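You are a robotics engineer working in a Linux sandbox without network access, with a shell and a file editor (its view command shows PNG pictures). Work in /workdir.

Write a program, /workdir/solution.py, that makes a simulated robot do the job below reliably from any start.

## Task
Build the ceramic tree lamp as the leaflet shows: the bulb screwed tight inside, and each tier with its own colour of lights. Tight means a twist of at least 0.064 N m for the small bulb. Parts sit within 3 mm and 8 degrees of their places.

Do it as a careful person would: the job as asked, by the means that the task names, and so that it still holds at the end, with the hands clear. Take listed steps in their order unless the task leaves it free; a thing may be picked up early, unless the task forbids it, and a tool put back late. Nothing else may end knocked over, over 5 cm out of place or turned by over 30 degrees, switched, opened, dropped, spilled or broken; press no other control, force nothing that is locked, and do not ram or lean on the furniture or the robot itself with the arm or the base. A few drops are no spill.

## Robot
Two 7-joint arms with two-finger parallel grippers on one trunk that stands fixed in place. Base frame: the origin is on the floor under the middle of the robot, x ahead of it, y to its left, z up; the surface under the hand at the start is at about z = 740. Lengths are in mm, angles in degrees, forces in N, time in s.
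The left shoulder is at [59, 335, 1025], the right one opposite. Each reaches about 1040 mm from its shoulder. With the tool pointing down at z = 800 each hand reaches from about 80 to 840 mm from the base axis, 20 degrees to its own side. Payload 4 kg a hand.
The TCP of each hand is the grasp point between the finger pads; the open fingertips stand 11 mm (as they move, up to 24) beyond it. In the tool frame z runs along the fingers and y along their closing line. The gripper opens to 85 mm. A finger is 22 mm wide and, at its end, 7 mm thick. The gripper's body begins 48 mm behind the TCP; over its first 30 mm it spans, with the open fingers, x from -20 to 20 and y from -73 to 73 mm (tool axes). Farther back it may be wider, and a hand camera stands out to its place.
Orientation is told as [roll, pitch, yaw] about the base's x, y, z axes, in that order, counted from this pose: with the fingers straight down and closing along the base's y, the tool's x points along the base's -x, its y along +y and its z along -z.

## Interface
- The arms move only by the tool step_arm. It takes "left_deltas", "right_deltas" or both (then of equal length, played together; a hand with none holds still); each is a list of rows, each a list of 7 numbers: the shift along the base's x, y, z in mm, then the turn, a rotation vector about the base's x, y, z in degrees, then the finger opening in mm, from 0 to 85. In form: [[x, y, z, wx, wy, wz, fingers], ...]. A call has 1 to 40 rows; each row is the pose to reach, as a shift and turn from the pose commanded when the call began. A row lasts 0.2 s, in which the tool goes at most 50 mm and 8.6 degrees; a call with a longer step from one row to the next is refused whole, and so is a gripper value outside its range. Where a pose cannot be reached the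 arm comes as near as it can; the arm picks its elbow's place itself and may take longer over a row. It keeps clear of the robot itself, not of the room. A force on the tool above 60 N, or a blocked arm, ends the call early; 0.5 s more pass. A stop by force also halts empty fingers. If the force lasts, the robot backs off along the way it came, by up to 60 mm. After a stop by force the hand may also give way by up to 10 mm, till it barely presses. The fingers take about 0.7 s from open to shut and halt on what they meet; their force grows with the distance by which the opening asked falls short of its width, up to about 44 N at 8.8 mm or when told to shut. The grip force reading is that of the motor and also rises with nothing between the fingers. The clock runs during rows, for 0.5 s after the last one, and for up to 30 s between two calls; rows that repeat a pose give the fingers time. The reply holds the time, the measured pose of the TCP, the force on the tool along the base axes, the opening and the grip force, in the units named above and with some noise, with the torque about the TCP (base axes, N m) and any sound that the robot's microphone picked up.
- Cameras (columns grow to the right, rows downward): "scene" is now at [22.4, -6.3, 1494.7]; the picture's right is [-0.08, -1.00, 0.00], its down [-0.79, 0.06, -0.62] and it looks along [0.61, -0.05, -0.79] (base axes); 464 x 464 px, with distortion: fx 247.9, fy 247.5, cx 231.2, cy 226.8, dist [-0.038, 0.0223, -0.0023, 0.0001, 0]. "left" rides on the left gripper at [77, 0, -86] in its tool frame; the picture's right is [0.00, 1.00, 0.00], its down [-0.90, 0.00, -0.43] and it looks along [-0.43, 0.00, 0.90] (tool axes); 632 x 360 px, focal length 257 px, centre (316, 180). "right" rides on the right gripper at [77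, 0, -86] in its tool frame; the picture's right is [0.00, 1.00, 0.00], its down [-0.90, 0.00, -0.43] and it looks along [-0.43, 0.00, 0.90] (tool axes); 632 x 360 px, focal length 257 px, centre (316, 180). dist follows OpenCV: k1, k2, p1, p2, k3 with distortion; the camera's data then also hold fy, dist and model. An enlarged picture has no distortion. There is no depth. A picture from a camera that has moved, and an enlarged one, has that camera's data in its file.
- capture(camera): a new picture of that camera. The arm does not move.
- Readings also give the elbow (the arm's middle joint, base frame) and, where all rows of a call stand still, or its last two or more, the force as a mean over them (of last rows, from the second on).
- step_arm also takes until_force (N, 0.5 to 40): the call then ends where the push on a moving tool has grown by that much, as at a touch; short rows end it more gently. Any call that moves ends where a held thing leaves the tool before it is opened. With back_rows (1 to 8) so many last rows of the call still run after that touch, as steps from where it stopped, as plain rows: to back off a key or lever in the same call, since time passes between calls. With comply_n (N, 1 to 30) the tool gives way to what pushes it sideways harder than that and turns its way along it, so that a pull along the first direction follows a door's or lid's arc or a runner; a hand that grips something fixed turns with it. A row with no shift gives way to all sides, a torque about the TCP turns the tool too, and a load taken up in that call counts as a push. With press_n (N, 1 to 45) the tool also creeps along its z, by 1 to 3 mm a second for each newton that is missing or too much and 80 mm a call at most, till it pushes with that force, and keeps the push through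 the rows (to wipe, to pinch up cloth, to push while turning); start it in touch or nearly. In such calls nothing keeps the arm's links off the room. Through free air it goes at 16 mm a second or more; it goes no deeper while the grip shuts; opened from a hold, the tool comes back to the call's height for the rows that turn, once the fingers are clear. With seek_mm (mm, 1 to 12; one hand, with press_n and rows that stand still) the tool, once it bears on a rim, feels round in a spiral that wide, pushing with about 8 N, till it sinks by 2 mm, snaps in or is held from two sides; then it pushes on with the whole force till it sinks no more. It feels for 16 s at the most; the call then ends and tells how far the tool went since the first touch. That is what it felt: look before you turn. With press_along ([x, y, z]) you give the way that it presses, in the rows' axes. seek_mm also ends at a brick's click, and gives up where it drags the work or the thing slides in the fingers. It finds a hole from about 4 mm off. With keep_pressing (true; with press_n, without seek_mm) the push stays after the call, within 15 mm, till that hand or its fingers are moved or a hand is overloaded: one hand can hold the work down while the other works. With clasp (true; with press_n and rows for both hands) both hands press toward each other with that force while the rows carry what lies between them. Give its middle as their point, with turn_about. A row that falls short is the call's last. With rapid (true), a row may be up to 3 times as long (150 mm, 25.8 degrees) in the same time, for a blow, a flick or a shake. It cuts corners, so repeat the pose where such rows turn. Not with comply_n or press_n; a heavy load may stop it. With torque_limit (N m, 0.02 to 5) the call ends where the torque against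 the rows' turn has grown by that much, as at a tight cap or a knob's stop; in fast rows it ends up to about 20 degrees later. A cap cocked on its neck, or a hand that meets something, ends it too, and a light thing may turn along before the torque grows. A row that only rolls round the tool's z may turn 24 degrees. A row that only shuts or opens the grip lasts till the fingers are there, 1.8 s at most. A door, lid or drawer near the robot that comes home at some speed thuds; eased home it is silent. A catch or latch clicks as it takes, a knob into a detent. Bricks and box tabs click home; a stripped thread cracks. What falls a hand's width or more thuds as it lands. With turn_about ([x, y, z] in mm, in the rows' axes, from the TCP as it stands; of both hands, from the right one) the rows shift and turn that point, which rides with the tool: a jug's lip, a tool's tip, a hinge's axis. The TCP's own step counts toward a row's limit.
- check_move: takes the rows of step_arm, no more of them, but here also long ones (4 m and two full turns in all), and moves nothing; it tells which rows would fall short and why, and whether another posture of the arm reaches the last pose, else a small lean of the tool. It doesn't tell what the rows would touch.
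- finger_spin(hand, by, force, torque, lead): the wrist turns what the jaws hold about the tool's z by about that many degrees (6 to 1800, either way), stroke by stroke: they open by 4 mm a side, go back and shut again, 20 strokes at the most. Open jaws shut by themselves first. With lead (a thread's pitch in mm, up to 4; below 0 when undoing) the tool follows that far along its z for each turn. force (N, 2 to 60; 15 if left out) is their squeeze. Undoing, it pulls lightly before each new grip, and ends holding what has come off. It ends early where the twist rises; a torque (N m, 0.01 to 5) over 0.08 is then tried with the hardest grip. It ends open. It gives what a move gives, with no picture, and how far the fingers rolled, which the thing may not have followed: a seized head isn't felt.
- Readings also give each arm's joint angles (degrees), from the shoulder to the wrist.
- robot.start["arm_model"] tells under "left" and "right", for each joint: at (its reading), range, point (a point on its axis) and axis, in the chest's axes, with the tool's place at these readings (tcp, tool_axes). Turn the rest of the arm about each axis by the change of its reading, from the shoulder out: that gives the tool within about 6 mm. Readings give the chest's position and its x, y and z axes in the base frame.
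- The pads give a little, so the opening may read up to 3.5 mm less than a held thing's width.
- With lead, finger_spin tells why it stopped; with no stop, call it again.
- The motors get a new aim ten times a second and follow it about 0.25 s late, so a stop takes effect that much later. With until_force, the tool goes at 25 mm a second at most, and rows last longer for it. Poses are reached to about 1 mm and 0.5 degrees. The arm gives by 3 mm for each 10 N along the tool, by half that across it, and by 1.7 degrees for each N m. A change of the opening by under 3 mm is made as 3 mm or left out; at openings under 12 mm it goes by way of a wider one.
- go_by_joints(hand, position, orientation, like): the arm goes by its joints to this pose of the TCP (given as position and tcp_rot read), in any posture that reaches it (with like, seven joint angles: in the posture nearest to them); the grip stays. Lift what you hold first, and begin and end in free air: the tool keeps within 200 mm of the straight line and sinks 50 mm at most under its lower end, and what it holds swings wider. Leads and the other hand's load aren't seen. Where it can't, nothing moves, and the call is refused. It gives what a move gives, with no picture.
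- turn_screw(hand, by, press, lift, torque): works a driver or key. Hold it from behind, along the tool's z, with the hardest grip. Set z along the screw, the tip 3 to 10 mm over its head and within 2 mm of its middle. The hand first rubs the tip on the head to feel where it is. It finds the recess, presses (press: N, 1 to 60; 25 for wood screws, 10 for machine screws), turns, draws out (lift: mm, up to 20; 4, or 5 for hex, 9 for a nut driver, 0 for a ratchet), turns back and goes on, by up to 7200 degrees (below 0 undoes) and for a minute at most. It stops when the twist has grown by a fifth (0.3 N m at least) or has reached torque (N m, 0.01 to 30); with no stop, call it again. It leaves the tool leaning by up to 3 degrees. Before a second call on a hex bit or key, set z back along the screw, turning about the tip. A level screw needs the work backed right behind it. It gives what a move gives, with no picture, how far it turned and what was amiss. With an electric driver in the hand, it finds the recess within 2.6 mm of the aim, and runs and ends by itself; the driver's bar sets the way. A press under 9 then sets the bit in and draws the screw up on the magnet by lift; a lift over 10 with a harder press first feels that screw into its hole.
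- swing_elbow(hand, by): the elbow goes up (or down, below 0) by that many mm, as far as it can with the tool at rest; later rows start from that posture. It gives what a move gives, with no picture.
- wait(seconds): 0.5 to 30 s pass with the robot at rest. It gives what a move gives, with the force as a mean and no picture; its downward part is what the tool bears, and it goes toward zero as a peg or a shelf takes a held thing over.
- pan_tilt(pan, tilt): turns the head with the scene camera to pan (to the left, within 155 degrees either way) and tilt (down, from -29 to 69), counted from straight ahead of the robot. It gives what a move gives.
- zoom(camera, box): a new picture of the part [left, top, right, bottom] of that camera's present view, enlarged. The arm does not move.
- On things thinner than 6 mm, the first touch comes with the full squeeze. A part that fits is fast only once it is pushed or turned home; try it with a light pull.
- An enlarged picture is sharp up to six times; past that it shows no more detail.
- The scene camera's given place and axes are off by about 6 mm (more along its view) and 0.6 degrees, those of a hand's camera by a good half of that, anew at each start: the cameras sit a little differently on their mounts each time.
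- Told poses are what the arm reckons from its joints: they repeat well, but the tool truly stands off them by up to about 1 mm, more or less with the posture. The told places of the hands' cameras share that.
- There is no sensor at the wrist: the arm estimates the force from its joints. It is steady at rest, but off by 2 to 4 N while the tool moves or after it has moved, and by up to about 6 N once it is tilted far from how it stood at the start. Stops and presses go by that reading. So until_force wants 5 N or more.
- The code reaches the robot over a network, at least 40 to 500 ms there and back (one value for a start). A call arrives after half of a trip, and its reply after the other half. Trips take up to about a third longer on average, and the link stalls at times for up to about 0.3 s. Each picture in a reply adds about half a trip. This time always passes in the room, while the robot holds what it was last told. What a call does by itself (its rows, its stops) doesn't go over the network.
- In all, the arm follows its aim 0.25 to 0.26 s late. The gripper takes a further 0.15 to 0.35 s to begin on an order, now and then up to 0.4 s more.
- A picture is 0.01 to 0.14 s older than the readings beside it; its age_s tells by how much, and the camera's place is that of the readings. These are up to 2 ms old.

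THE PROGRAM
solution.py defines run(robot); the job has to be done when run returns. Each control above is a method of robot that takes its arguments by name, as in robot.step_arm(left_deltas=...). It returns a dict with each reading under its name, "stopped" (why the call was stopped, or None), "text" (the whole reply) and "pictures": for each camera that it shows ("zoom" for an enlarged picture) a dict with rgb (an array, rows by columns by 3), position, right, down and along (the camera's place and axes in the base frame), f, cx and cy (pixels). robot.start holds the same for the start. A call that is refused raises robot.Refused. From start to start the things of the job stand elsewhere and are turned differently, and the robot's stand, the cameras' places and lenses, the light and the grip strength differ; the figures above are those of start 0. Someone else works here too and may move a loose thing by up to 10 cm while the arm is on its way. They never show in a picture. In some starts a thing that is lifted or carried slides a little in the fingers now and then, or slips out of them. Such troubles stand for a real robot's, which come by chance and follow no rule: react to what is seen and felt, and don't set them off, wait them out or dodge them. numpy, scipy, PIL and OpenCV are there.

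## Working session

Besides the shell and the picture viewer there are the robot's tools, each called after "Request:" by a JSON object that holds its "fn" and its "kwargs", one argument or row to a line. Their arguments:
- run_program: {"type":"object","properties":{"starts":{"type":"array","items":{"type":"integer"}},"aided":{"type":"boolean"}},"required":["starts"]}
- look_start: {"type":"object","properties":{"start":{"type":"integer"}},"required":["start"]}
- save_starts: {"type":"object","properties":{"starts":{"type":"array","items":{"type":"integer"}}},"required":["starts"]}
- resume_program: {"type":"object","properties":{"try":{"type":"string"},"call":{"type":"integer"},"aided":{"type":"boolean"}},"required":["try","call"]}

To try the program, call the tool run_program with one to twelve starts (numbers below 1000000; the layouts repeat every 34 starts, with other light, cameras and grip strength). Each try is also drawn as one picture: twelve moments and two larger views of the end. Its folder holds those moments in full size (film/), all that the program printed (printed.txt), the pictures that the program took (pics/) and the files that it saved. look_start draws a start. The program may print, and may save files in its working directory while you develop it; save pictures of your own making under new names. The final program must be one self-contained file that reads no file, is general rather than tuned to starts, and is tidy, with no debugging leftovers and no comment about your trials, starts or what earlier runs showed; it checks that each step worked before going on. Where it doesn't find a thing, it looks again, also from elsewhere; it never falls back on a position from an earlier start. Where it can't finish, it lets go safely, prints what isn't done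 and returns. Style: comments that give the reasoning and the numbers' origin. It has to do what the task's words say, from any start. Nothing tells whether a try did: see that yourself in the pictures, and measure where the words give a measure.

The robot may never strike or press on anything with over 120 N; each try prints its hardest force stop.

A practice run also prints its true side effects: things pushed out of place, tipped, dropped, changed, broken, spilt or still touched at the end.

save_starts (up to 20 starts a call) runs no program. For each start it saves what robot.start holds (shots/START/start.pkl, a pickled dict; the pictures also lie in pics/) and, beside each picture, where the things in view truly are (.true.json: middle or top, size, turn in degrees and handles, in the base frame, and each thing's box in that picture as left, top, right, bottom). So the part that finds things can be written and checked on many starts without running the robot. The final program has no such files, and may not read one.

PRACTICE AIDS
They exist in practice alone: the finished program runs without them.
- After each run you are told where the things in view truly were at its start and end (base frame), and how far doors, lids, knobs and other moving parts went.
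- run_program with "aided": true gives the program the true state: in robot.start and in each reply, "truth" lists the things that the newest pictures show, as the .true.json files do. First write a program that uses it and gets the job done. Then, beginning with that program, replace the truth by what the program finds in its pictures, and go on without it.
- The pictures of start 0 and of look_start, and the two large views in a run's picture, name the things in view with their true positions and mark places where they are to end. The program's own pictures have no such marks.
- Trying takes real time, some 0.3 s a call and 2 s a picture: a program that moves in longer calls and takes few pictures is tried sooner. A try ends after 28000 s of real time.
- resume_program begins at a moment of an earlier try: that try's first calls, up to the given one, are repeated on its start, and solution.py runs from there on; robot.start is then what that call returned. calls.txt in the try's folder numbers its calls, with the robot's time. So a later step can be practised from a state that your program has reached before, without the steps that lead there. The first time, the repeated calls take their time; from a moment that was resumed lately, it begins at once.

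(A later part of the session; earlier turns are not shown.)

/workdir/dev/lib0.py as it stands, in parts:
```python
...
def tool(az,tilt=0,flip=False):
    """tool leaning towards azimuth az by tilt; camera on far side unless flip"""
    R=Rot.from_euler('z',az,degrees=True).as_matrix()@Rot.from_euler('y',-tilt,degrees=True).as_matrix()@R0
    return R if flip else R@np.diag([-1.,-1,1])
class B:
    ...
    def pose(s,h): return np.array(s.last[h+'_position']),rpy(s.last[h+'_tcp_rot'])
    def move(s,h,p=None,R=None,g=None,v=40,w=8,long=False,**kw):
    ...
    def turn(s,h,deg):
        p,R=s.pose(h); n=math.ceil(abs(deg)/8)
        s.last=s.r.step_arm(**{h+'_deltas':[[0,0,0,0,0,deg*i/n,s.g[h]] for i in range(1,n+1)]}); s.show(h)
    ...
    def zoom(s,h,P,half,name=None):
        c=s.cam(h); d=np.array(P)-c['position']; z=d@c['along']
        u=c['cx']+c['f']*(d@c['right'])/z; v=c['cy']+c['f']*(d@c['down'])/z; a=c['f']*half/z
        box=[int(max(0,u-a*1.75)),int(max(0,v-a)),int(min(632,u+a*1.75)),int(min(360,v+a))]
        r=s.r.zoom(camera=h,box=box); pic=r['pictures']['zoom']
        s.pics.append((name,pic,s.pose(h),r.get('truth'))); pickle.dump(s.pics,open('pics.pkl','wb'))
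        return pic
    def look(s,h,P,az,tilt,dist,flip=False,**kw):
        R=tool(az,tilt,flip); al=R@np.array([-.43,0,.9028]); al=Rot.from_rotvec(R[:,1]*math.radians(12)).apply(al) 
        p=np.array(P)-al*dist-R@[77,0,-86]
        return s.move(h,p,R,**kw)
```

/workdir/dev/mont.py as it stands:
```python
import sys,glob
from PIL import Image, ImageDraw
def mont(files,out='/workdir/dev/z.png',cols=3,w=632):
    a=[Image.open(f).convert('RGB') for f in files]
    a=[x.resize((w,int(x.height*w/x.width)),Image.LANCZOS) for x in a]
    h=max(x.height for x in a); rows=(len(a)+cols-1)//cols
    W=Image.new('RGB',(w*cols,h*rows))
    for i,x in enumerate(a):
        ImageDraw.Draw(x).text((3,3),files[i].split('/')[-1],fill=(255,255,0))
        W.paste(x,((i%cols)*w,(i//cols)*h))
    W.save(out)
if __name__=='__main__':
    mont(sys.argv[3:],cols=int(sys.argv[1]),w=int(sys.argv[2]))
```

```bash
cd /workdir; d=$(ls -d runs/* | tail -1); cut -c1-250 $d/printed.txt | head -20; python3 dev/mont.py 3 632 $d/pics/*zoom.png
```

```text
right [468.0, -276.0, 1033.1] None [0.1, -0.1, -90.1] q [-32.0, 24.8, -58.3, 89.9, 21.6, 77.3, 61.2] F [0.8, 0.1, -1.2] [-0.16, 0.3, -0.15] g 85.2 0.0 None | right joints allow a turn about the tool's z of: [260.0, -150.0]
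right [468.3, -275.8, 1032.7] None [0.0, 0.0, 179.9] q [-17.9, 18.6, -34.5, 90.2, 10.8, 74.6, -18.3] F [0.1, -0.4, 0.2] [0.06, 0.18, -0.05] g 85.2 0.0 None | right joints allow a turn about the tool's z of: [170.0, -240.0]
left [504.4, 201.2, 1023.2] None [0.0, -0.1, 90.2] q [1.9, 24.0, -21.4, 82.2, 8.9, 75.6, 65.9] F [-0.6, 1.5, -0.5] [-0.26, -0.27, -0.02] g 85.2 0.2 None | left joints allow a turn about the tool's z of: [150.0, -300.0]
left [504.4, 200.9, 1023.0] None [-0.1, 0.0, -179.8] q [14.4, 22.3, -2.5, 82.7, 1.0, 75.0, -17.1] F [-1.4, 0.6, 0.5] [0.03, -0.4, 0.05] g 85.2 0.1 None | left joints allow a turn about the tool's z of: [240.0, -210.0]
right [332.2, -229.1, 909.1] [ 332.1 -229.3  908.9] [0.2, 13.0, -170.1] q [-14.5, 3.7, -39.4, 135.4, 11.8, 29.7, -24.4] F [1.6, -0.6, -0.6] [0.05, 0.22, 0.11] g 85.2 0.1 None | right joints allow a turn about the tool's z of: [150.0, -290.0]
right [519.4, -332.2, 908.6] [ 520.1 -331.3  908.9] [-0.2, 13.0, -170.1] q [-26.8, 25.5, -33.4, 108.6, 19.3, 38.1, -6.5] F [0.4, -0.8, -1.5] [0.01, 0.17, -0.03] g 85.2 0.0 None | right joints allow a turn about the tool's z of: [250.0, -220.0]
right [645.5, -130.5, 909.3] [ 645.1 -131.3  908.9] [0.1, 12.8, -170.1] q [5.5, 42.7, -26.9, 75.6, 26.1, 54.7, -27.5] F [0.8, -0.1, -1.3] [0.09, 0.14, -0.02] g 85.2 0.1 None | right joints allow a turn about the tool's z of: [200.0, -220.0]
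right [420.3, -69.5, 914.0] [421.1 -69.3 913.9] [0.1, 13.6, -169.6] q [20.2, 22.5, -26.9, 110.2, 27.2, 41.3, -53.3] F [0.8, 0.2, -0.3] [0.1, 0.18, -0.09] g 85.2 0.0 None | right joints allow a turn about the tool's z of: [210.0, -270.0]
right [784.3, -19.9, 918.5] [783.9 -20.6 918.5] [-0.4, 21.4, -160.4] q [16.4, 61.8, -27.5, 35.6, 28.7, 65.0, -13.6] F [0.5, -0.2, -1.9] [-0.1, 0.03, 0.09] g 85.2 0.1 None | right joints allow a turn about the tool's z of: [170.0, -190.0]
right [449.7, -350.7, 1000.1] [ 450. -350. 1000.] [0.0, 0.5, -179.8] q [-29.2, 16.6, -33.5, 98.8, 9.9, 67.0, -6.9] F [1.1, -1.3, 0.2] [0.2, 0.22, -0.02] g 85.2 0.0 None | right joints allow a turn about the tool's z of: [180.0, -240.0]
left [685.1, 217.1, 879.3] [683.9 217.4 878.9] [0.0, 12.7, 169.8] q [8.2, 43.8, -3.6, 74.4, 3.4, 49.3, -2.2] F [-0.9, 1.0, 1.8] [-0.16, -0.14, -0.06] g 85.2 0.1 None | left joints allow a turn about the tool's z of: [210.0, -210.0]
left [710.6, 212.3, 888.0] [711.6 212.5 887.9] [0.1, 0.2, 170.2] q [9.1, 56.7, -3.0, 44.1, 2.5, 79.0, -1.4] F [0.2, 0.6, 0.3] [-0.2, -0.04, 0.02] g 85.2 0.2 None | left joints allow a turn about the tool's z of: [190.0, -190.0]
left [487.4, 60.0, 869.4] [486.9  59.4 868.9] [0.0, 13.1, 170.1] q [36.7, 30.5, 1.6, 103.0, 8.4, 35.0, -31.9] F [-0.3, 0.9, 1.1] [-0.09, -0.04, -0.02] g 85.2 0.0 None | left joints allow a turn about the tool's z of: [250.0, -210.0]
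```

View /workdir/dev/z.png

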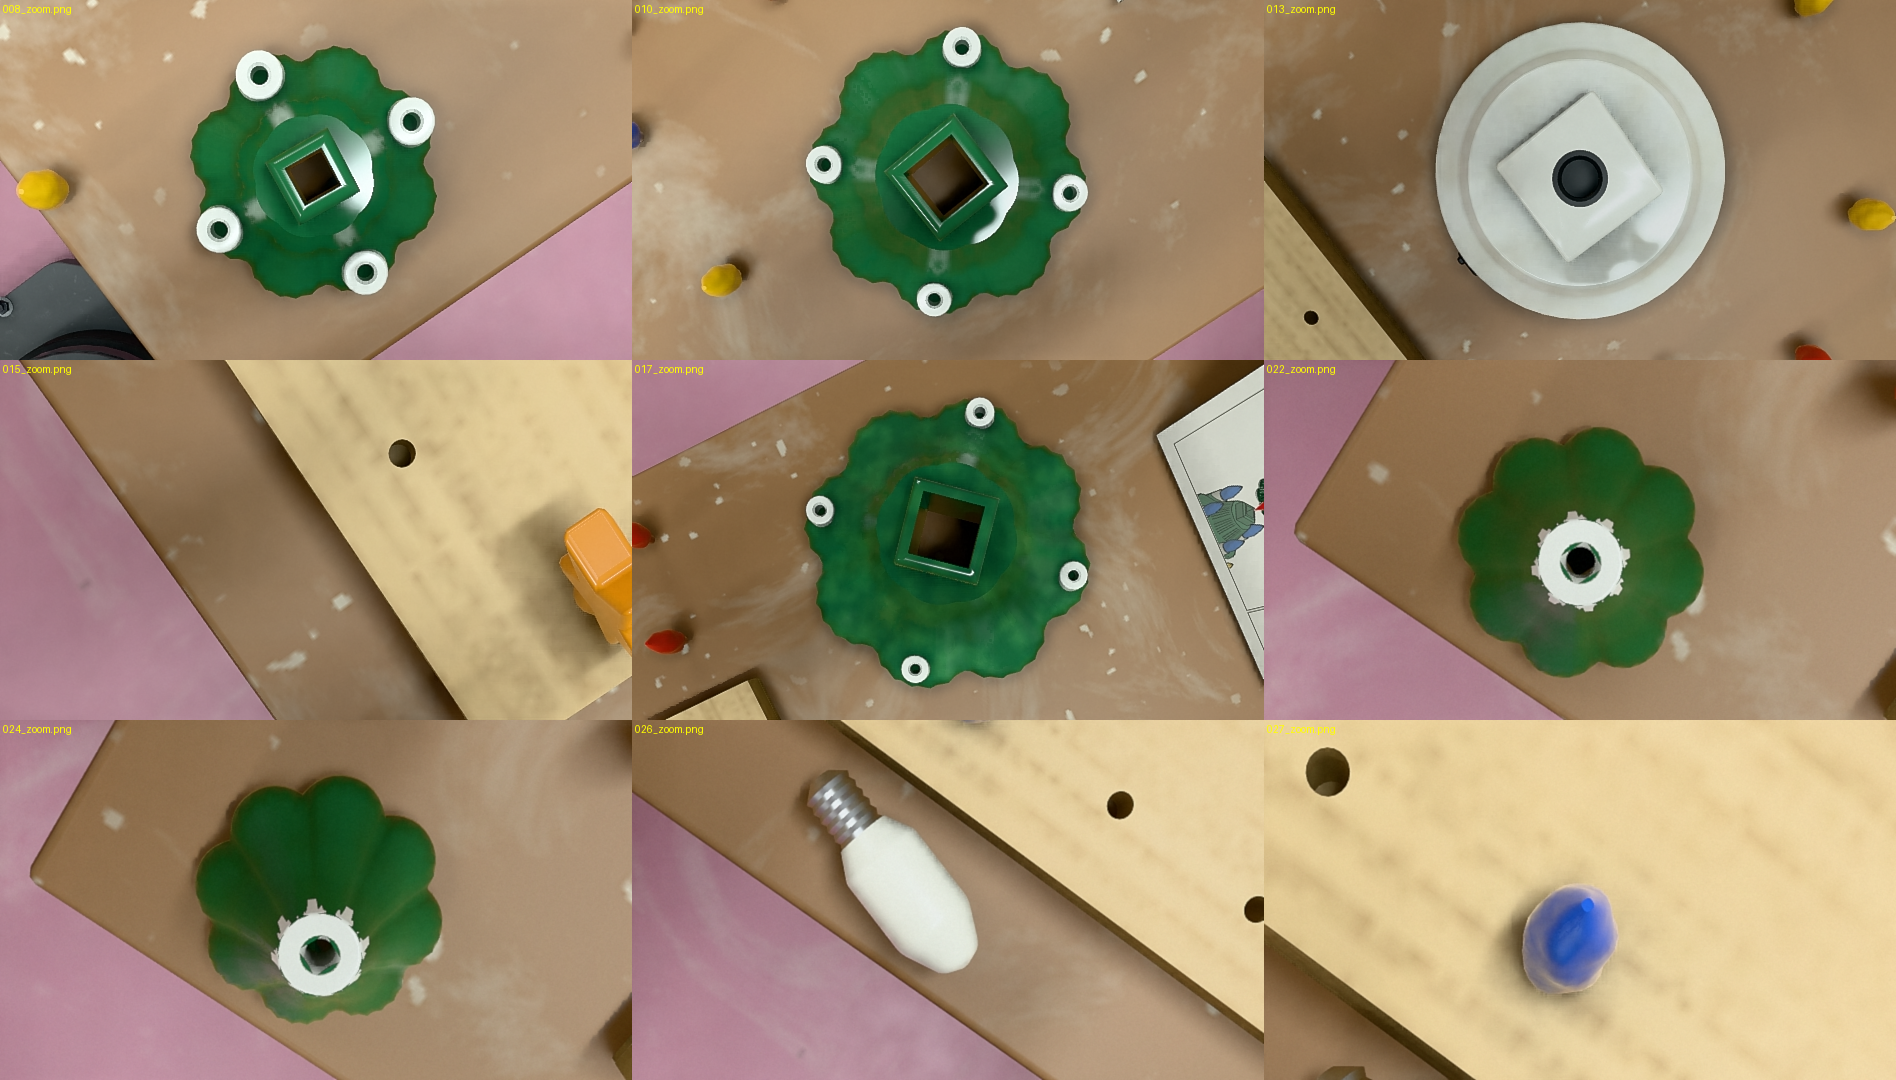

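```bash
cd /workdir; cat > dev/e2.py <<'E'
def see(b,h,P,half,name,az,tilt,dist=200):
    b.look(h,P,az,tilt,dist); b.zoom(h,P,half,name)
def run(robot):
    b=B(robot)
    b.turn('right',-90); b.turn('right',-90)
    b.turn('left',90);b.turn('left',90)
    # leaflet from close by
    b.move('right',[640,-130,1000],tool(-45,60))
    for box in ([0,0,632,360],):
        r=robot.zoom(camera='right',box=box)
    b.move('right',[700,-150,900],tool(-45,70))
    r=robot.capture(camera='right')
    for u in (60,230,400):
      for v in (0,95,190):
        r=robot.zoom(camera='right',box=[u,v,u+175,v+100]); b.pics.append(('leaf',r['pictures']['zoom'],b.pose('right'),None))
    pickle.dump(b.pics,open('pics.pkl','wb'))
E
cat dev/lib0.py dev/e2.py > solution.py
```

```text
(no output)
```

Request:
{"fn": "run_program", "kwargs": {
  "starts": [0]
}}

```text
start 0: the program ran to its end; ended at 19 s after 17 calls; force stops 0; side effects: none; picture: runs/007_start0/film.png
truly, at the start (base frame, mm): lamp base middle [698.0, -122.0, 763.0], turned -134.0 degrees; large tree tier middle [857.0, 6.0, 770.0], turned 5.0 degrees; red twist light middle [422.0, -84.0, 758.0], turned 122.0 degrees; red twist light middle [637.0, -239.0, 758.0], turned -33.0 degrees; red twist light middle [756.0, 132.0, 758.0], turned -130.0 degrees; red twist light middle [805.0, 167.0, 758.0], turned 35.0 degrees; medium tree tier middle [573.0, -322.0, 769.0], turned 138.0 degrees; yellow twist light middle [783.0, -202.0, 758.0], turned -106.0 degrees; yellow twist light middle [704.0, -246.0, 758.0], turned -66.0 degrees; yellow twist light middle [366.0, -132.0, 758.0], turned 110.0 degrees; yellow twist light middle [513.0, -232.0, 758.0], turned 171.0 degrees; small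 tree tier middle [385.0, -220.0, 768.0], turned 39.0 degrees; blue twist light middle [588.0, 15.0, 765.0], turned -135.0 degrees; blue twist light middle [450.0, -327.0, 758.0], turned -145.0 degrees; blue twist light middle [611.0, -174.0, 758.0], turned -149.0 degrees; blue twist light middle [568.0, -184.0, 758.0], turned -42.0 degrees
truly, at the end (base frame, mm): lamp base middle [698.0, -122.0, 763.0], turned -134.0 degrees; large tree tier middle [857.0, 6.0, 770.0], turned 5.0 degrees; red twist light middle [422.0, -84.0, 758.0], turned 122.0 degrees; red twist light middle [637.0, -239.0, 758.0], turned -33.0 degrees; red twist light middle [756.0, 132.0, 758.0], turned -130.0 degrees; red twist light middle [805.0, 167.0, 758.0], turned 35.0 degrees; medium tree tier middle [573.0, -322.0, 769.0], turned 138.0 degrees; yellow twist light middle [783.0, -202.0, 758.0], turned -106.0 degrees; yellow twist light middle [704.0, -246.0, 758.0], turned -66.0 degrees; yellow twist light middle [366.0, -132.0, 758.0], turned 110.0 degrees; yellow twist light middle [513.0, -232.0, 758.0], turned 171.0 degrees; small tree tier middle [385.0, -220.0, 768.0], turned 39.0 degrees; blue twist light middle [588.0, 15.0, 765.0], turned -135.0 degrees; blue twist light middle [611.0, -174.0, 758.0], turned -149.0 degrees; blue twist light middle [568.0, -184.0, 758.0], turned -42.0 degrees; tree tip middle [737.0, 208.0, 761.0], turned -159.0 degrees
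right [468.0, -276.0, 1033.1] None [0.1, -0.1, -90.1] q [-32.0, 24.8, -58.3, 89.9, 21.6, 77.3, 61.2] F [0.8, 0.1, -1.2] [-0.16, 0.3, -0.15] g 85.2 0.0 None | right joints allow a turn about the tool's z of: [260.0, -150.0]
right [468.3, -275.8, 1032.7] None [0.0, 0.0, 179.9] q [-17.9, 18.6, -34.5, 90.2, 10.8, 74.6, -18.3] F [0.1, -0.4, 0.2] [0.06, 0.18, -0.05] g 85.2 0.0 None | right joints allow a turn about the tool's z of: [170.0, -240.0]
left [504.4, 201.2, 1023.2] None [0.0, -0.1, 90.2] q [1.9, 24.0, -21.4, 82.2, 8.9, 75.6, 65.9] F [-0.6, 1.5, -0.5] [-0.26, -0.27, -0.02] g 85.2 0.2 None | left joints allow a turn about the tool's z of: [150.0, -300.0]
left [504.4, 200.9, 1023.0] None [-0.1, 0.0, -179.8] q [14.4, 22.3, -2.5, 82.7, 1.0, 75.0, -17.1] F [-1.4, 0.6, 0.5] [0.03, -0.4, 0.05] g 85.2 0.1 None | left joints allow a turn about the tool's z of: [240.0, -210.0]
right [640.2, -129.8, 1000.5] [ 640. -130. 1000.] [0.2, 60.0, 134.9] q [50.2, 43.8, 9.6, 79.9, 58.8, 69.8, -117.2] F [0.5, -1.6, -1.7] [-0.03, -0.46, 0.15] g 85.2 0.0 None | right joints allow a turn about the tool's z of: [60.0, -300.0]
right [699.9, -150.4, 900.6] [ 700. -150.  900.] [-0.7, 70.3, 134.4] q [50.1, 60.7, 16.4, 77.2, 67.5, 63.7, -131.7] F [0.1, -1.8, -1.5] [0.03, -0.43, 0.07] g 85.2 0.1 None | right joints allow a turn about the tool's z of: [120.0, -310.0]
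```

```bash
cd /workdir; d=$(ls -d runs/* | tail -1); cut -c1-250 $d/printed.txt | tail -2; python3 dev/mont.py 3 632 $(ls $d/pics/*.png | tail -11)
```

```text
right [640.2, -129.8, 1000.5] [ 640. -130. 1000.] [0.2, 60.0, 134.9] q [50.2, 43.8, 9.6, 79.9, 58.8, 69.8, -117.2] F [0.5, -1.6, -1.7] [-0.03, -0.46, 0.15] g 85.2 0.0 None | right joints allow a turn about the tool's z of: [60.0, -300.0]
right [699.9, -150.4, 900.6] [ 700. -150.  900.] [-0.7, 70.3, 134.4] q [50.1, 60.7, 16.4, 77.2, 67.5, 63.7, -131.7] F [0.1, -1.8, -1.5] [0.03, -0.43, 0.07] g 85.2 0.1 None | right joints allow a turn about the tool's z of: [120.0, -310.0]
```

View /workdir/dev/z.png

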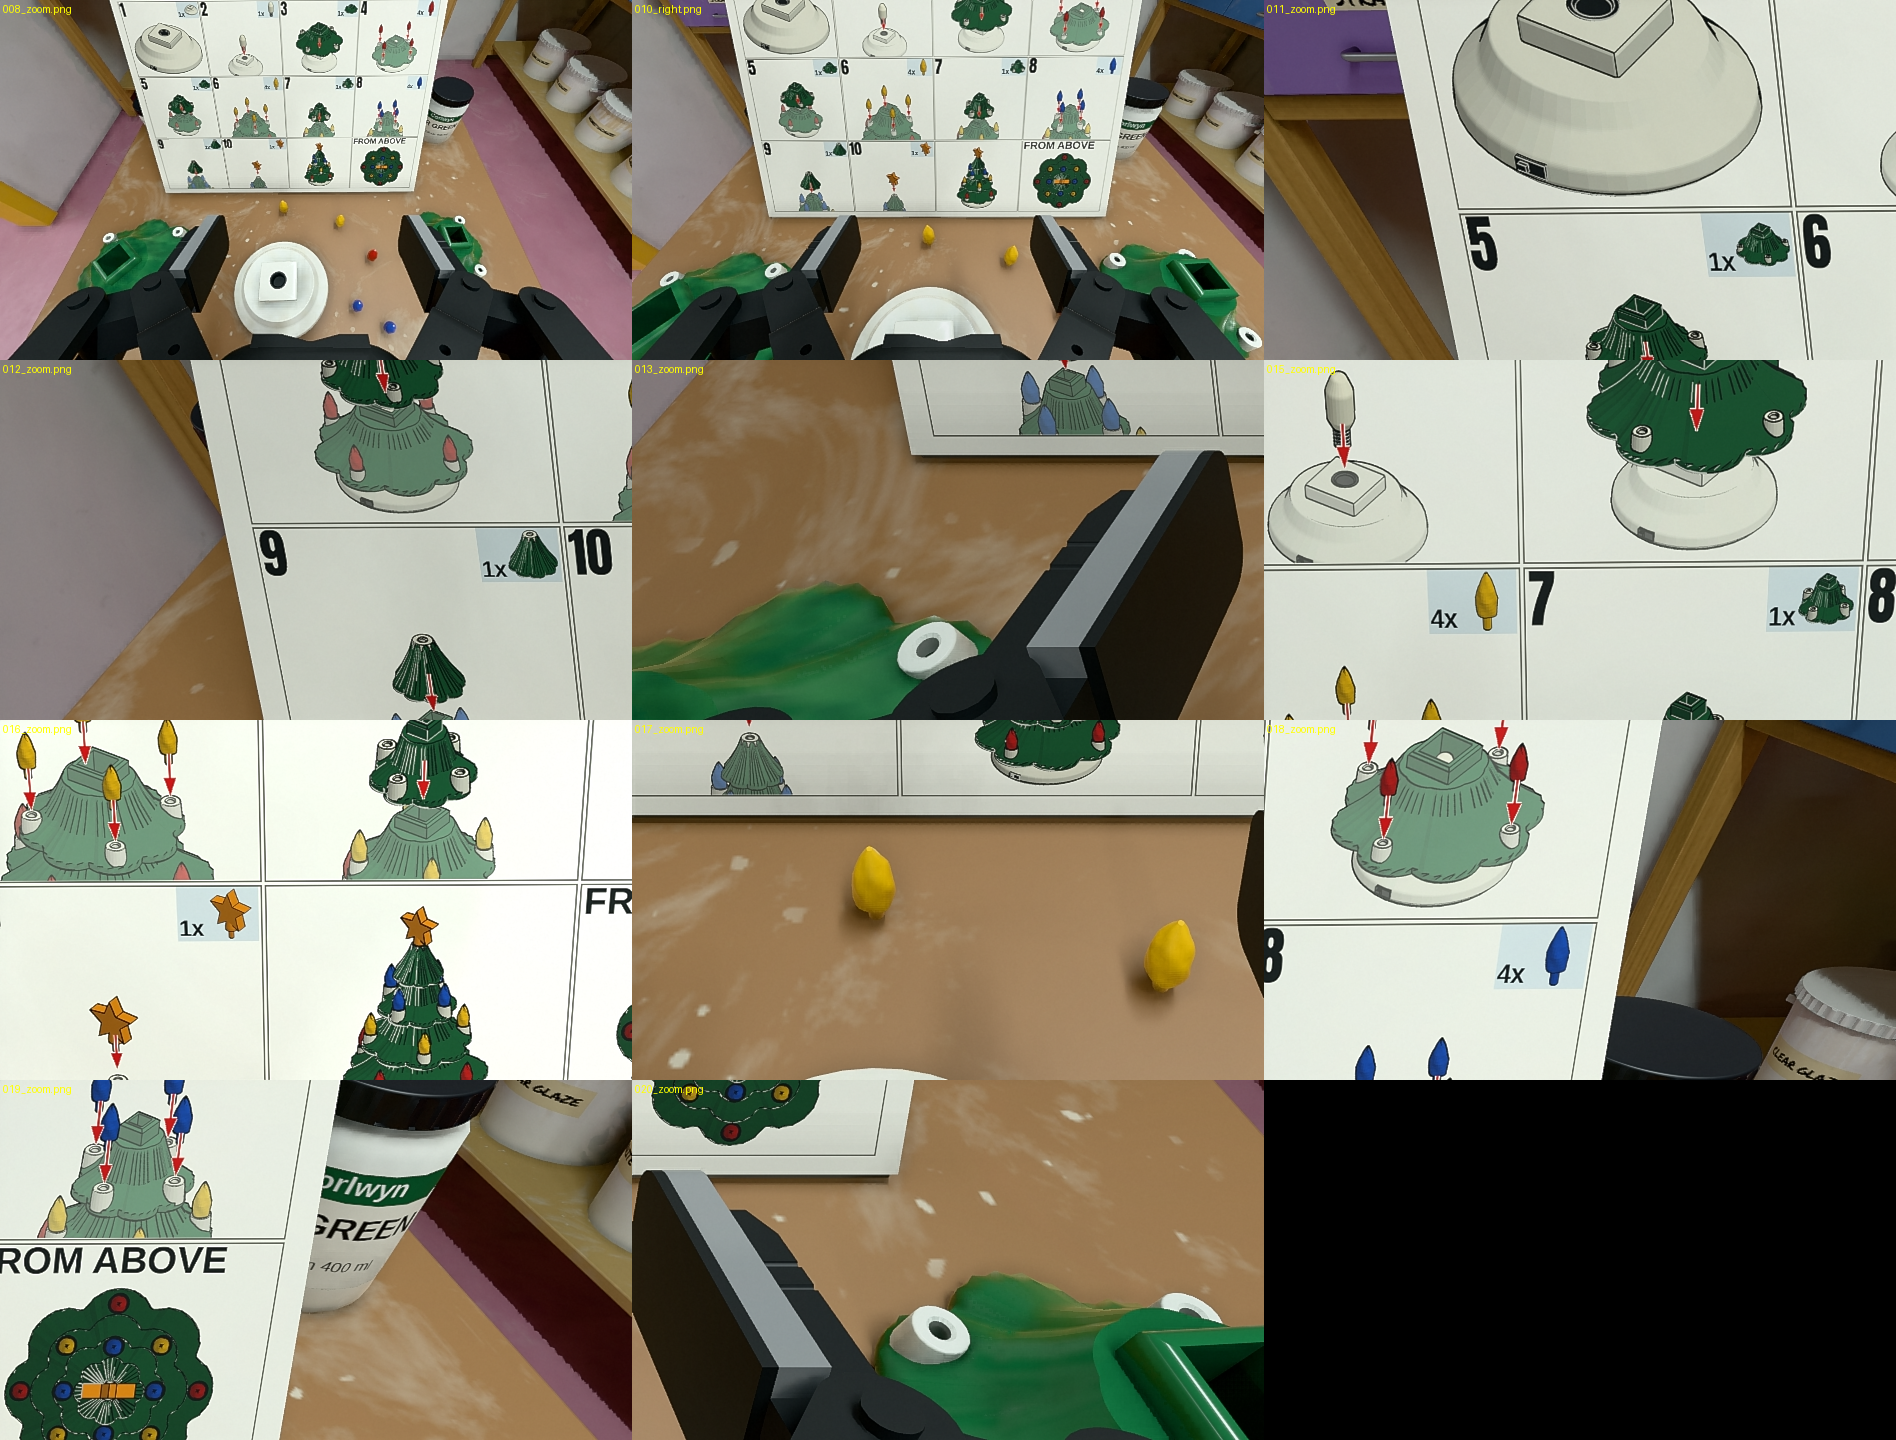

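```bash
cd /workdir; cat > dev/lobes.py <<'E'
import pickle,numpy as np,cv2
P=pickle.load(open('runs/006_start0/pics.pkl','rb'))
def back(pic,uv,z):
    uv=np.atleast_2d(uv).astype(float)
    d=pic['along']+np.outer((uv[:,0]-pic['cx'])/pic['f'],pic['right'])+np.outer((uv[:,1]-pic['cy'])/pic['f'],pic['down'])
    return pic['position']+d*((z-pic['position'][2])/d[:,2])[:,None]
yaw=dict(small=39,medium=138,large=5,tip=-159)
out=[]
for nm,pic,pose,_ in P:
    if nm not in yaw: continue
    im=pic['rgb'].astype(int); m=((im[...,1]>im[...,0]+8)&(im[...,1]>im[...,2])).astype(np.uint8)
    cs,_=cv2.findContours(cv2.morphologyEx(m,cv2.MORPH_CLOSE,np.ones((3,3))),cv2.RETR_EXTERNAL,cv2.CHAIN_APPROX_NONE)
    c=max(cs,key=cv2.contourArea)[:,0]
    X=back(pic,c,743)[:,:2]; (cx,cy),r=cv2.minEnclosingCircle(X.astype(np.float32)); 
    a=np.degrees(np.arctan2(X[:,1]-cy,X[:,0]-cx))-yaw[nm]; rr=np.hypot(X[:,0]-cx,X[:,1]-cy)
    g=np.arange(360); o=np.argsort(a%360); R=np.interp(g,(a%360)[o],rr[o],period=360)
    F=np.fft.rfft(R)/180
    print(nm,cx,cy,r,[(k,round(abs(F[k]),2),round(-np.degrees(np.angle(F[k]))/k,1)) for k in range(4,13)])
    # ortho picture
    S=r*1.15; g=np.linspace(-S,S,450); t=np.radians(yaw[nm]); U,V=np.meshgrid(g,-g)
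    W=np.stack([cx+U*np.cos(t)-V*np.sin(t),cy+U*np.sin(t)+V*np.cos(t),0*U+743],-1)-pic['position']
    z=W@pic['along']; out.append(cv2.remap(pic['rgb'],(pic['cx']+pic['f']*(W@pic['right'])/z).astype('f'),(pic['cy']+pic['f']*(W@pic['down'])/z).astype('f'),cv2.INTER_CUBIC))
from PIL import Image
a=np.array(Image.open('runs/007_start0/pics/010_right.png').convert('RGB'))[140:220,390:470]
b=np.array(Image.open('runs/004_start0/pics/003_zoom.png').convert('RGB'))[340:430,255:345]
Image.fromarray(np.vstack([np.hstack(out[:3]),np.hstack([out[3],cv2.resize(a,(450,450),interpolation=cv2.INTER_CUBIC),cv2.resize(b,(450,450),interpolation=cv2.INTER_CUBIC)])])).save('dev/z.png')
E
python3 dev/lobes.py
```

```text
small 385.3784484863281 -218.55677795410156 44.644229888916016 [(4, np.float64(0.47), np.float64(-0.8)), (5, np.float64(0.01), np.float64(-13.8)), (6, np.float64(0.01), np.float64(-13.9)), (7, np.float64(0.03), np.float64(-10.8)), (8, np.float64(2.92), np.float64(-0.4)), (9, np.float64(0.01), np.float64(3.4)), (10, np.float64(0.0), np.float64(-12.5)), (11, np.float64(0.01), np.float64(-8.8)), (12, np.float64(0.41), np.float64(-0.5))]
medium 573.5103759765625 -320.705078125 60.97600555419922 [(4, np.float64(0.08), np.float64(44.0)), (5, np.float64(0.01), np.float64(-21.1)), (6, np.float64(0.0), np.float64(28.6)), (7, np.float64(0.02), np.float64(-3.3)), (8, np.float64(3.5), np.float64(0.4)), (9, np.float64(0.04), np.float64(-18.0)), (10, np.float64(0.02), np.float64(-0.0)), (11, np.float64(0.02), np.float64(-14.0)), (12, np.float64(0.06), np.float64(-14.6))]
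large 858.248291015625 7.071189880371094 80.81515502929688 [(4, np.float64(0.04), np.float64(-41.2)), (5, np.float64(0.08), np.float64(-5.7)), (6, np.float64(0.14), np.float64(0.2)), (7, np.float64(0.14), np.float64(-0.0)), (8, np.float64(4.56), np.float64(0.3)), (9, np.float64(0.14), np.float64(-14.5)), (10, np.float64(0.1), np.float64(-0.0)), (11, np.float64(0.04), np.float64(1.4)), (12, np.float64(0.05), np.float64(-10.6))]
tip 732.5638427734375 209.44297790527344 26.8146915435791 [(4, np.float64(0.02), np.float64(-30.8)), (5, np.float64(0.03), np.float64(30.7)), (6, np.float64(0.01), np.float64(9.2)), (7, np.float64(0.02), np.float64(18.6)), (8, np.float64(1.65), np.float64(0.5)), (9, np.float64(0.04), np.float64(8.6)), (10, np.float64(0.01), np.float64(-7.0)), (11, np.float64(0.02), np.float64(2.3)), (12, np.float64(0.01), np.float64(11.9))]
tip 732.230224609375 209.4840087890625 27.05572509765625 [(4, np.float64(0.01), np.float64(-34.9)), (5, np.float64(0.01), np.float64(-32.2)), (6, np.float64(0.04), np.float64(-25.7)), (7, np.float64(0.06), np.float64(-20.7)), (8, np.float64(1.63), np.float64(0.6)), (9, np.float64(0.02), np.float64(12.3)), (10, np.float64(0.07), np.float64(-6.9)), (11, np.float64(0.01), np.float64(1.7)), (12, np.float64(0.02), np.float64(-8.5))]
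```

View /workdir/dev/z.png

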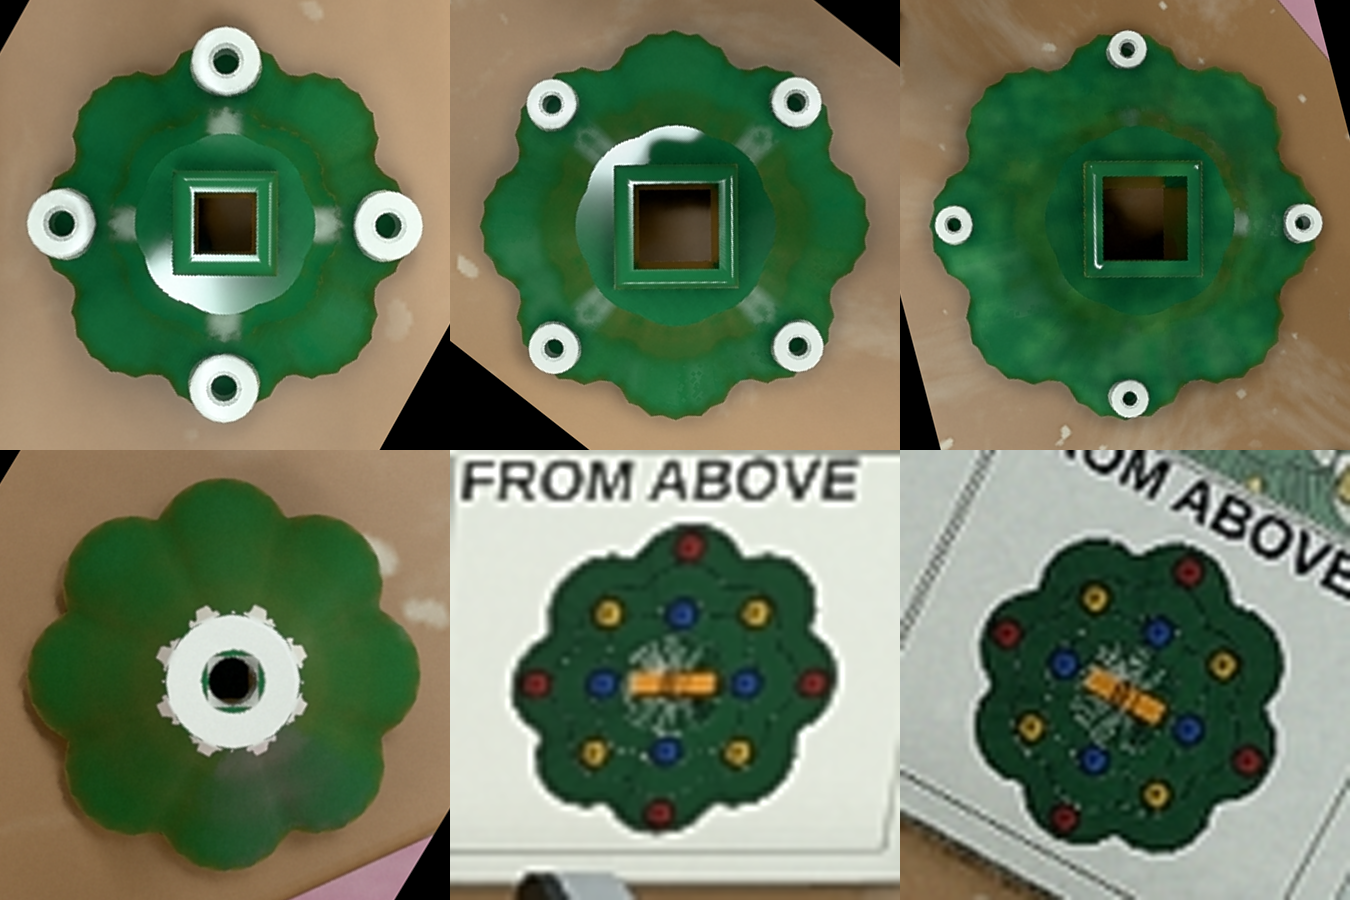

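```bash
cd /workdir; cat > dev/e3.py <<'E'
def Rz(a): return Rot.from_euler('z',a,degrees=True).as_matrix()
def run(robot):
    b=B(robot)
    b.turn('right',-90); b.turn('right',-90)
    b.turn('left',90);b.turn('left',90)
    for nm,P,az,ztip,op in (('light',[568,-184],0,753,40),('small',[385,-220],39,788.5,45),('star',[474,-130],-45,772,40)):
        if nm=='star': P=[438,-130]
        b.move('right',[*P,900],tool(az),g=op)
        b.move('right',[*P,ztip+24],tool(az),v=15,until_force=8)
        b.zoom('right',[*P,770],32,nm+' before')
        b.move('right',g=0)
        p0,Rg=b.pose('right')
        b.move('right',p0+[0,0,150],v=20)
        b.zoom('right',[*P,920],32,nm+' held')
        Q=np.array([600,-40,960.])
        R=tool(45,90); b.move('right',Q-R[:,2]*30,R)
        b.look('left',Q,-45,25+0,200) if False else None
        R2=tool(-45,25); b.move('left',Q+[0,0,230]-R2@[77,0,-86],R2); b.zoom('left',Q,36,nm+' side')
        R=R@Rz(90); b.move('right',Q-R[:,2]*30,R); b.zoom('left',Q,36,nm+' side2')
        if nm=='light':
            for k in range(1): b.zoom('left',Q-R[:,2]*110,130,'hand')
        R=tool(45,90); b.move('right',Q-R[:,2]*30,R)
        if nm=='small':
            R=tool(70,130); b.move('right',Q-R[:,2]*30,R)
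            R2=tool(-70,70); al=R2@np.array([-.43,0,.9028]); b.move('left',Q-al*250-R2@[77,0,-86],R2); b.zoom('left',Q+R[:,2]*40,60,nm+' under')
        b.move('left',[500,250,1050],tool(0))
        b.move('right',p0+[0,0,150],Rg)
        b.move('right',p0+[0,0,10],Rg,v=30)
        b.move('right',p0,Rg,v=3)
        b.move('right',g=op)
        b.move('right',p0+[0,0,150],Rg)
E
cat dev/lib0.py dev/e3.py > solution.py
```

```text
(no output)
```

Request:
{"fn": "run_program", "kwargs": {
  "starts": [0]
}}

```text
start 0: the program ran to its end; ended at 132 s after 62 calls; force stops 0; side effects: none; picture: runs/008_start0/film.png
truly, at the start (base frame, mm): lamp base middle [698.0, -122.0, 763.0], turned -134.0 degrees; large tree tier middle [857.0, 6.0, 770.0], turned 5.0 degrees; red twist light middle [422.0, -84.0, 758.0], turned 122.0 degrees; red twist light middle [637.0, -239.0, 758.0], turned -33.0 degrees; red twist light middle [756.0, 132.0, 758.0], turned -130.0 degrees; red twist light middle [805.0, 167.0, 758.0], turned 35.0 degrees; medium tree tier middle [573.0, -322.0, 769.0], turned 138.0 degrees; yellow twist light middle [783.0, -202.0, 758.0], turned -106.0 degrees; yellow twist light middle [704.0, -246.0, 758.0], turned -66.0 degrees; yellow twist light middle [366.0, -132.0, 758.0], turned 110.0 degrees; yellow twist light middle [513.0, -232.0, 758.0], turned 171.0 degrees; small tree tier middle [385.0, -220.0, 768.0], turned 39.0 degrees; blue twist light middle [588.0, 15.0, 765.0], turned -135.0 degrees; blue twist light middle [450.0, -327.0, 758.0], turned -145.0 degrees; blue twist light middle [611.0, -174.0, 758.0], turned -149.0 degrees; blue twist light middle [568.0, -184.0, 758.0], turned -42.0 degrees
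truly, at the end (base frame, mm): lamp base middle [698.0, -122.0, 763.0], turned -134.0 degrees; large tree tier middle [857.0, 6.0, 770.0], turned 5.0 degrees; red twist light middle [422.0, -84.0, 758.0], turned 122.0 degrees; red twist light middle [637.0, -239.0, 758.0], turned -33.0 degrees; red twist light middle [756.0, 132.0, 758.0], turned -130.0 degrees; red twist light middle [805.0, 167.0, 758.0], turned 35.0 degrees; medium tree tier middle [583.0, -323.0, 769.0], turned 140.0 degrees; yellow twist light middle [783.0, -202.0, 758.0], turned -106.0 degrees; yellow twist light middle [704.0, -246.0, 758.0], turned -66.0 degrees; yellow twist light middle [366.0, -132.0, 758.0], turned 110.0 degrees; yellow twist light middle [513.0, -232.0, 758.0], turned 171.0 degrees; small tree tier middle [384.0, -222.0, 768.0], turned 39.0 degrees; blue twist light middle [588.0, 15.0, 765.0], turned -135.0 degrees; blue twist light middle [401.0, -306.0, 746.0], turned 87.0 degrees; blue twist light middle [611.0, -174.0, 758.0], turned -149.0 degrees; blue twist light middle [568.0, -185.0, 758.0], turned -42.0 degrees
1.3, 174.5, 48.7, -57.0] F [1.0, -2.4, -3.5] [0.48, -0.42, 0.22] g 0.0 32.7 None | right joints allow a turn about the tool's z of: [130.0, -230.0] / stops so far: 1
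left [576.2, -14.9, 1079.5] [ 576.4  -16.4 1079.5] [0.0, 24.9, 134.8] q [11.3, 29.5, -33.9, 71.3, 15.1, 59.0, 2.2] F [-0.4, 0.0, 1.3] [0.05, -0.18, 0.19] g 85.2 0.1 None | left joints allow a turn about the tool's z of: [200.0, -200.0] / stops so far: 1
right [578.4, -61.4, 960.1] [578.8 -61.2 960. ] [-89.9, -0.1, 134.7] q [-34.7, 126.0, -105.7, 131.4, 167.9, 50.8, -134.4] F [2.2, -1.2, -2.5] [0.45, -0.4, 0.47] g 0.0 32.7 None | right joints allow a turn about the tool's z of: [40.0, -320.0] / stops so far: 1
right [578.8, -61.5, 960.2] [578.8 -61.2 960. ] [159.1, 90.0, 23.9] q [-37.4, 118.0, -96.6, 131.2, 176.3, 48.1, -58.9] F [1.5, -1.7, -2.5] [0.24, -0.37, 0.37] g 0.0 32.9 None | right joints allow a turn about the tool's z of: [130.0, -230.0] / stops so far: 1
left [500.1, 248.0, 1049.7] [ 500.  250. 1050.] [-0.2, 0.3, 179.8] q [-4.5, 20.9, -22.1, 81.7, 8.2, 78.7, -17.7] F [-0.6, 2.2, 0.5] [-0.39, -0.15, 0.22] g 85.2 0.2 None | left joints allow a turn about the tool's z of: [240.0, -170.0] / stops so far: 1
right [439.1, -129.4, 947.3] [ 438.3 -130.2  946.6] [-0.8, 0.1, 135.2] q [-15.3, 65.1, -102.4, 97.6, 64.0, 97.3, -131.6] F [1.2, -0.8, -1.1] [0.03, 0.26, 0.05] g 0.0 33.1 None | right joints allow a turn about the tool's z of: [100.0, -310.0] / stops so far: 1
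right [437.8, -130.5, 805.6] [ 438.3 -130.2  806.6] [0.0, 0.2, 135.4] q [-14.4, 77.3, -91.1, 107.3, 77.7, 87.5, -137.3] F [1.2, -0.3, -0.3] [-0.21, 0.26, 0.25] g 0.0 32.3 None | right joints allow a turn about the tool's z of: [40.0, -310.0] / stops so far: 1
right [438.3, -130.7, 796.8] [ 438.3 -130.2  796.6] [0.0, 0.3, 135.3] q [-14.4, 77.9, -90.1, 107.6, 78.6, 86.7, -137.5] F [-0.1, 0.2, -0.5] [-0.21, 0.13, 0.1] g 0.0 33.8 None | right joints allow a turn about the tool's z of: [40.0, -310.0] / stops so far: 1
right [438.3, -130.8, 796.9] [ 438.3 -130.7  796.8] [-0.4, -0.1, 135.3] q [-14.8, 78.0, -90.3, 107.9, 78.7, 86.3, -137.4] F [1.1, -0.4, -0.4] [-0.07, 0.25, 0.04] g 40.0 0.0 None | right joints allow a turn about the tool's z of: [40.0, -310.0] / stops so far: 1
right [438.1, -129.6, 947.1] [ 438.3 -130.2  946.6] [-0.3, 0.4, 134.9] q [-14.9, 64.8, -102.0, 97.3, 63.8, 97.6, -132.0] F [0.2, -0.5, -2.0] [-0.15, -0.01, -0.13] g 40.0 0.1 None | right joints allow a turn about the tool's z of: [100.0, -310.0] / stops so far: 1
```

```bash
cd /workdir; d=$(ls -d runs/* | tail -1); cut -c1-230 $d/printed.txt | sed 's/ q \[[^]]*\]//; s/| .*joints allow.*//' | tail -n +5; python3 dev/mont.py 3 632 $d/pics/*zoom.png
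```

```text
right [568.4, -184.0, 900.2] [ 568. -184.  900.] [0.1, -0.1, 180.0] F [1.6, -0.3, 0.0] [-0.11, 0.24, 0.03] g 40.0 0.1 None 
right [567.0, -184.5, 777.0] [ 568. -184.  777.] [0.1, 0.0, 180.0] F [1.0, 0.4, 0.5] [0.04, 0.16, 0.03] g 40.0 0.1 None 
right [567.2, -184.4, 777.5] [ 567.  -184.5  777. ] [0.1, 0.1, 180.0] F [1.0, 0.6, 0.7] [0.0, 0.17, 0.04] g 12.5 44.0 None 
right [567.3, -184.4, 927.0] [ 567.2 -184.4  927.5] [0.1, 0.1, 180.0] F [0.6, -0.1, -1.6] [-0.02, 0.14, -0.09] g 12.5 43.5 None 
right [579.2, -60.6, 959.9] [578.8 -61.2 960. ] [171.6, 89.6, 36.5] F [2.8, -1.4, -2.6] [0.38, -0.54, 0.35] g 12.0 43.7 None 
left [577.0, -15.6, 1079.6] [ 576.4  -16.4 1079.5] [-0.1, 25.1, 134.8] F [0.2, 0.4, 1.3] [-0.13, -0.07, -0.02] g 85.2 0.0 None 
right [578.6, -61.8, 960.7] [578.8 -61.2 960. ] [-90.1, -0.2, 135.2] F [2.2, -1.3, -2.4] [0.44, -0.33, 0.29] g 12.0 43.6 None 
right [579.0, -60.9, 959.5] [578.8 -61.2 960. ] [92.9, 90.0, -42.2] F [1.2, -1.5, -1.8] [0.26, -0.31, 0.38] g 12.0 43.9 None 
left [499.9, 248.9, 1049.6] [ 500.  250. 1050.] [0.1, -0.1, -179.9] F [0.4, 1.2, -0.7] [-0.14, -0.05, 0.06] g 85.2 0.0 None 
right [566.9, -183.8, 928.2] [ 567.2 -184.4  927.5] [0.0, 0.2, -179.8] F [0.1, 0.7, -0.4] [-0.19, 0.07, -0.02] g 12.0 43.9 None 
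right [566.9, -185.2, 786.6] [ 567.2 -184.4  787.5] [0.5, 0.1, -179.8] F [-0.9, -0.1, -0.6] [-0.06, -0.13, -0.13] g 12.0 43.8 None 
right [567.8, -184.4, 777.9] [ 567.2 -184.4  777.5] [0.0, 0.1, 179.7] F [0.4, -0.2, -1.0] [-0.09, 0.02, -0.1] g 12.0 44.2 None 
right [567.7, -184.6, 777.9] [ 567.8 -184.4  777.9] [0.0, 0.1, 179.7] F [0.3, -0.4, -1.1] [-0.07, 0.05, -0.09] g 39.5 0.0 None 
right [567.6, -184.3, 928.2] [ 567.2 -184.4  927.5] [-0.1, 0.1, -179.9] F [1.1, -0.4, 0.2] [-0.21, 0.43, -0.15] g 39.5 0.1 None 
right [384.5, -219.7, 898.9] [ 385. -220.  900.] [0.0, 0.0, -141.0] F [0.7, -0.4, -0.4] [0.08, 0.24, -0.23] g 44.8 0.0 None 
right [384.8, -219.8, 812.4] [ 385.  -220.   812.5] [0.0, 0.0, -141.0] F [0.2, -0.7, -0.2] [0.01, 0.06, 0.09] g 44.8 0.1 None 
right [384.9, -219.9, 812.8] [ 384.8 -219.8  812.4] [0.0, 0.0, -141.0] F [0.6, -1.1, -0.1] [0.1, 0.1, 0.03] g 20.0 43.5 None 
right [384.2, -219.8, 963.4] [ 384.9 -219.9  962.8] [0.1, 0.0, -141.0] F [1.7, -0.5, -1.4] [0.05, 0.23, -0.23] g 20.0 43.3 None 
right [579.3, -61.4, 958.8] [578.8 -61.2 960. ] [-88.9, 90.0, 135.8] F [2.0, -1.1, -3.7] [0.31, -0.45, 0.33] g 20.0 43.5 None 
left [576.1, -15.5, 1079.9] [ 576.4  -16.4 1079.5] [0.0, 25.1, 135.1] F [-0.5, 0.9, 0.7] [-0.16, 0.01, 0.1] g 85.2 0.0 None 
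right [579.8, -61.6, 960.2] [578.8 -61.2 960. ] [-90.3, 0.0, 134.8] F [1.8, -0.9, -3.7] [0.33, -0.36, 0.23] g 20.0 43.7 None 
right [578.3, -60.6, 959.7] [578.8 -61.2 960. ] [-26.8, 90.0, -161.9] F [1.7, -0.5, -3.3] [0.28, -0.41, 0.15] g 20.0 43.5 None 
right [589.9, -61.6, 947.4] [592.1 -61.6 940.7] [-178.4, 58.4, 67.3] F [2.3, -1.3, -3.8] [0.37, -0.62, 0.35] g 20.0 44.0 stopped in row 6 (right hand): the arm was blocked (forearm 
left [558.0, 72.1, 1035.2] [ 558.7   73.6 1036.4] [-0.2, 70.0, 110.0] F [0.5, 1.4, 0.5] [-0.07, -0.16, -0.02] g 85.2 0.0 None 
left [500.2, 250.4, 1052.4] [ 500.  250. 1050.] [0.2, 0.3, -179.8] F [0.2, 0.6, 0.4] [-0.08, 0.09, 0.08] g 85.2 0.1 None 
right [384.8, -219.2, 963.0] [ 384.9 -219.9  962.8] [0.3, 0.1, -140.9] F [1.1, 0.4, -0.8] [-0.03, 0.32, -0.08] g 20.0 43.7 None 
right [385.2, -220.3, 822.7] [ 384.9 -219.9  822.8] [0.0, 0.3, -140.9] F [0.8, 0.0, -1.4] [-0.14, 0.19, 0.09] g 20.0 43.5 None 
right [384.9, -219.6, 815.3] [ 384.9 -219.9  812.8] [0.0, 0.0, -140.9] F [1.2, -0.7, 4.2] [0.03, 0.14, 0.1] g 20.0 44.1 None 
right [385.0, -219.6, 815.4] [ 384.9 -219.6  815.3] [0.0, 0.0, -140.9] F [1.8, -0.2, -0.2] [-0.09, 0.24, 0.06] g 45.2 0.1 None 
right [384.2, -219.9, 960.1] [ 384.9 -219.9  962.8] [0.0, -0.1, -141.4] F [0.7, -0.6, -0.8] [-0.04, 0.11, -0.19] g 45.2 0.0 None 
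right [438.3, -130.4, 899.8] [ 438. -130.  900.] [0.0, -0.2, 135.2] F [0.4, 0.0, -1.0] [-0.18, 0.09, 0.06] g 40.5 0.0 None 
right [438.3, -130.1, 796.3] [ 438. -130.  796.] [0.0, -0.2, 135.2] F [0.7, 0.0, -0.1] [-0.15, 0.11, -0.06] g 40.5 0.1 None 
right [438.3, -130.2, 796.6] [ 438.3 -130.1  796.3] [-0.3, 0.2, 135.2] F [-0.3, -0.4, -0.3] [-0.04, 0.07, -0.03] g 0.0 33.1 None 
right [438.6, -129.9, 947.1] [ 438.3 -130.2  946.6] [-0.4, 0.2, 135.2] F [1.0, 0.4, -1.0] [-0.08, 0.24, -0.22] g 0.0 32.4 None 
right [579.0, -61.3, 958.8] [578.8 -61.2 960. ] [-25.9, 89.6, -161.2] F [1.0, -2.4, -3.5] [0.48, -0.42, 0.22] g 0.0 32.7 None 
left [576.2, -14.9, 1079.5] [ 576.4  -16.4 1079.5] [0.0, 24.9, 134.8] F [-0.4, 0.0, 1.3] [0.05, -0.18, 0.19] g 85.2 0.1 None 
right [578.4, -61.4, 960.1] [578.8 -61.2 960. ] [-89.9, -0.1, 134.7] F [2.2, -1.2, -2.5] [0.45, -0.4, 0.47] g 0.0 32.7 None 
right [578.8, -61.5, 960.2] [578.8 -61.2 960. ] [159.1, 90.0, 23.9] F [1.5, -1.7, -2.5] [0.24, -0.37, 0.37] g 0.0 32.9 None 
left [500.1, 248.0, 1049.7] [ 500.  250. 1050.] [-0.2, 0.3, 179.8] F [-0.6, 2.2, 0.5] [-0.39, -0.15, 0.22] g 85.2 0.2 None 
right [439.1, -129.4, 947.3] [ 438.3 -130.2  946.6] [-0.8, 0.1, 135.2] F [1.2, -0.8, -1.1] [0.03, 0.26, 0.05] g 0.0 33.1 None 
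right [437.8, -130.5, 805.6] [ 438.3 -130.2  806.6] [0.0, 0.2, 135.4] F [1.2, -0.3, -0.3] [-0.21, 0.26, 0.25] g 0.0 32.3 None 
right [438.3, -130.7, 796.8] [ 438.3 -130.2  796.6] [0.0, 0.3, 135.3] F [-0.1, 0.2, -0.5] [-0.21, 0.13, 0.1] g 0.0 33.8 None 
right [438.3, -130.8, 796.9] [ 438.3 -130.7  796.8] [-0.4, -0.1, 135.3] F [1.1, -0.4, -0.4] [-0.07, 0.25, 0.04] g 40.0 0.0 None 
right [438.1, -129.6, 947.1] [ 438.3 -130.2  946.6] [-0.3, 0.4, 134.9] F [0.2, -0.5, -2.0] [-0.15, -0.01, -0.13] g 40.0 0.1 None 
```

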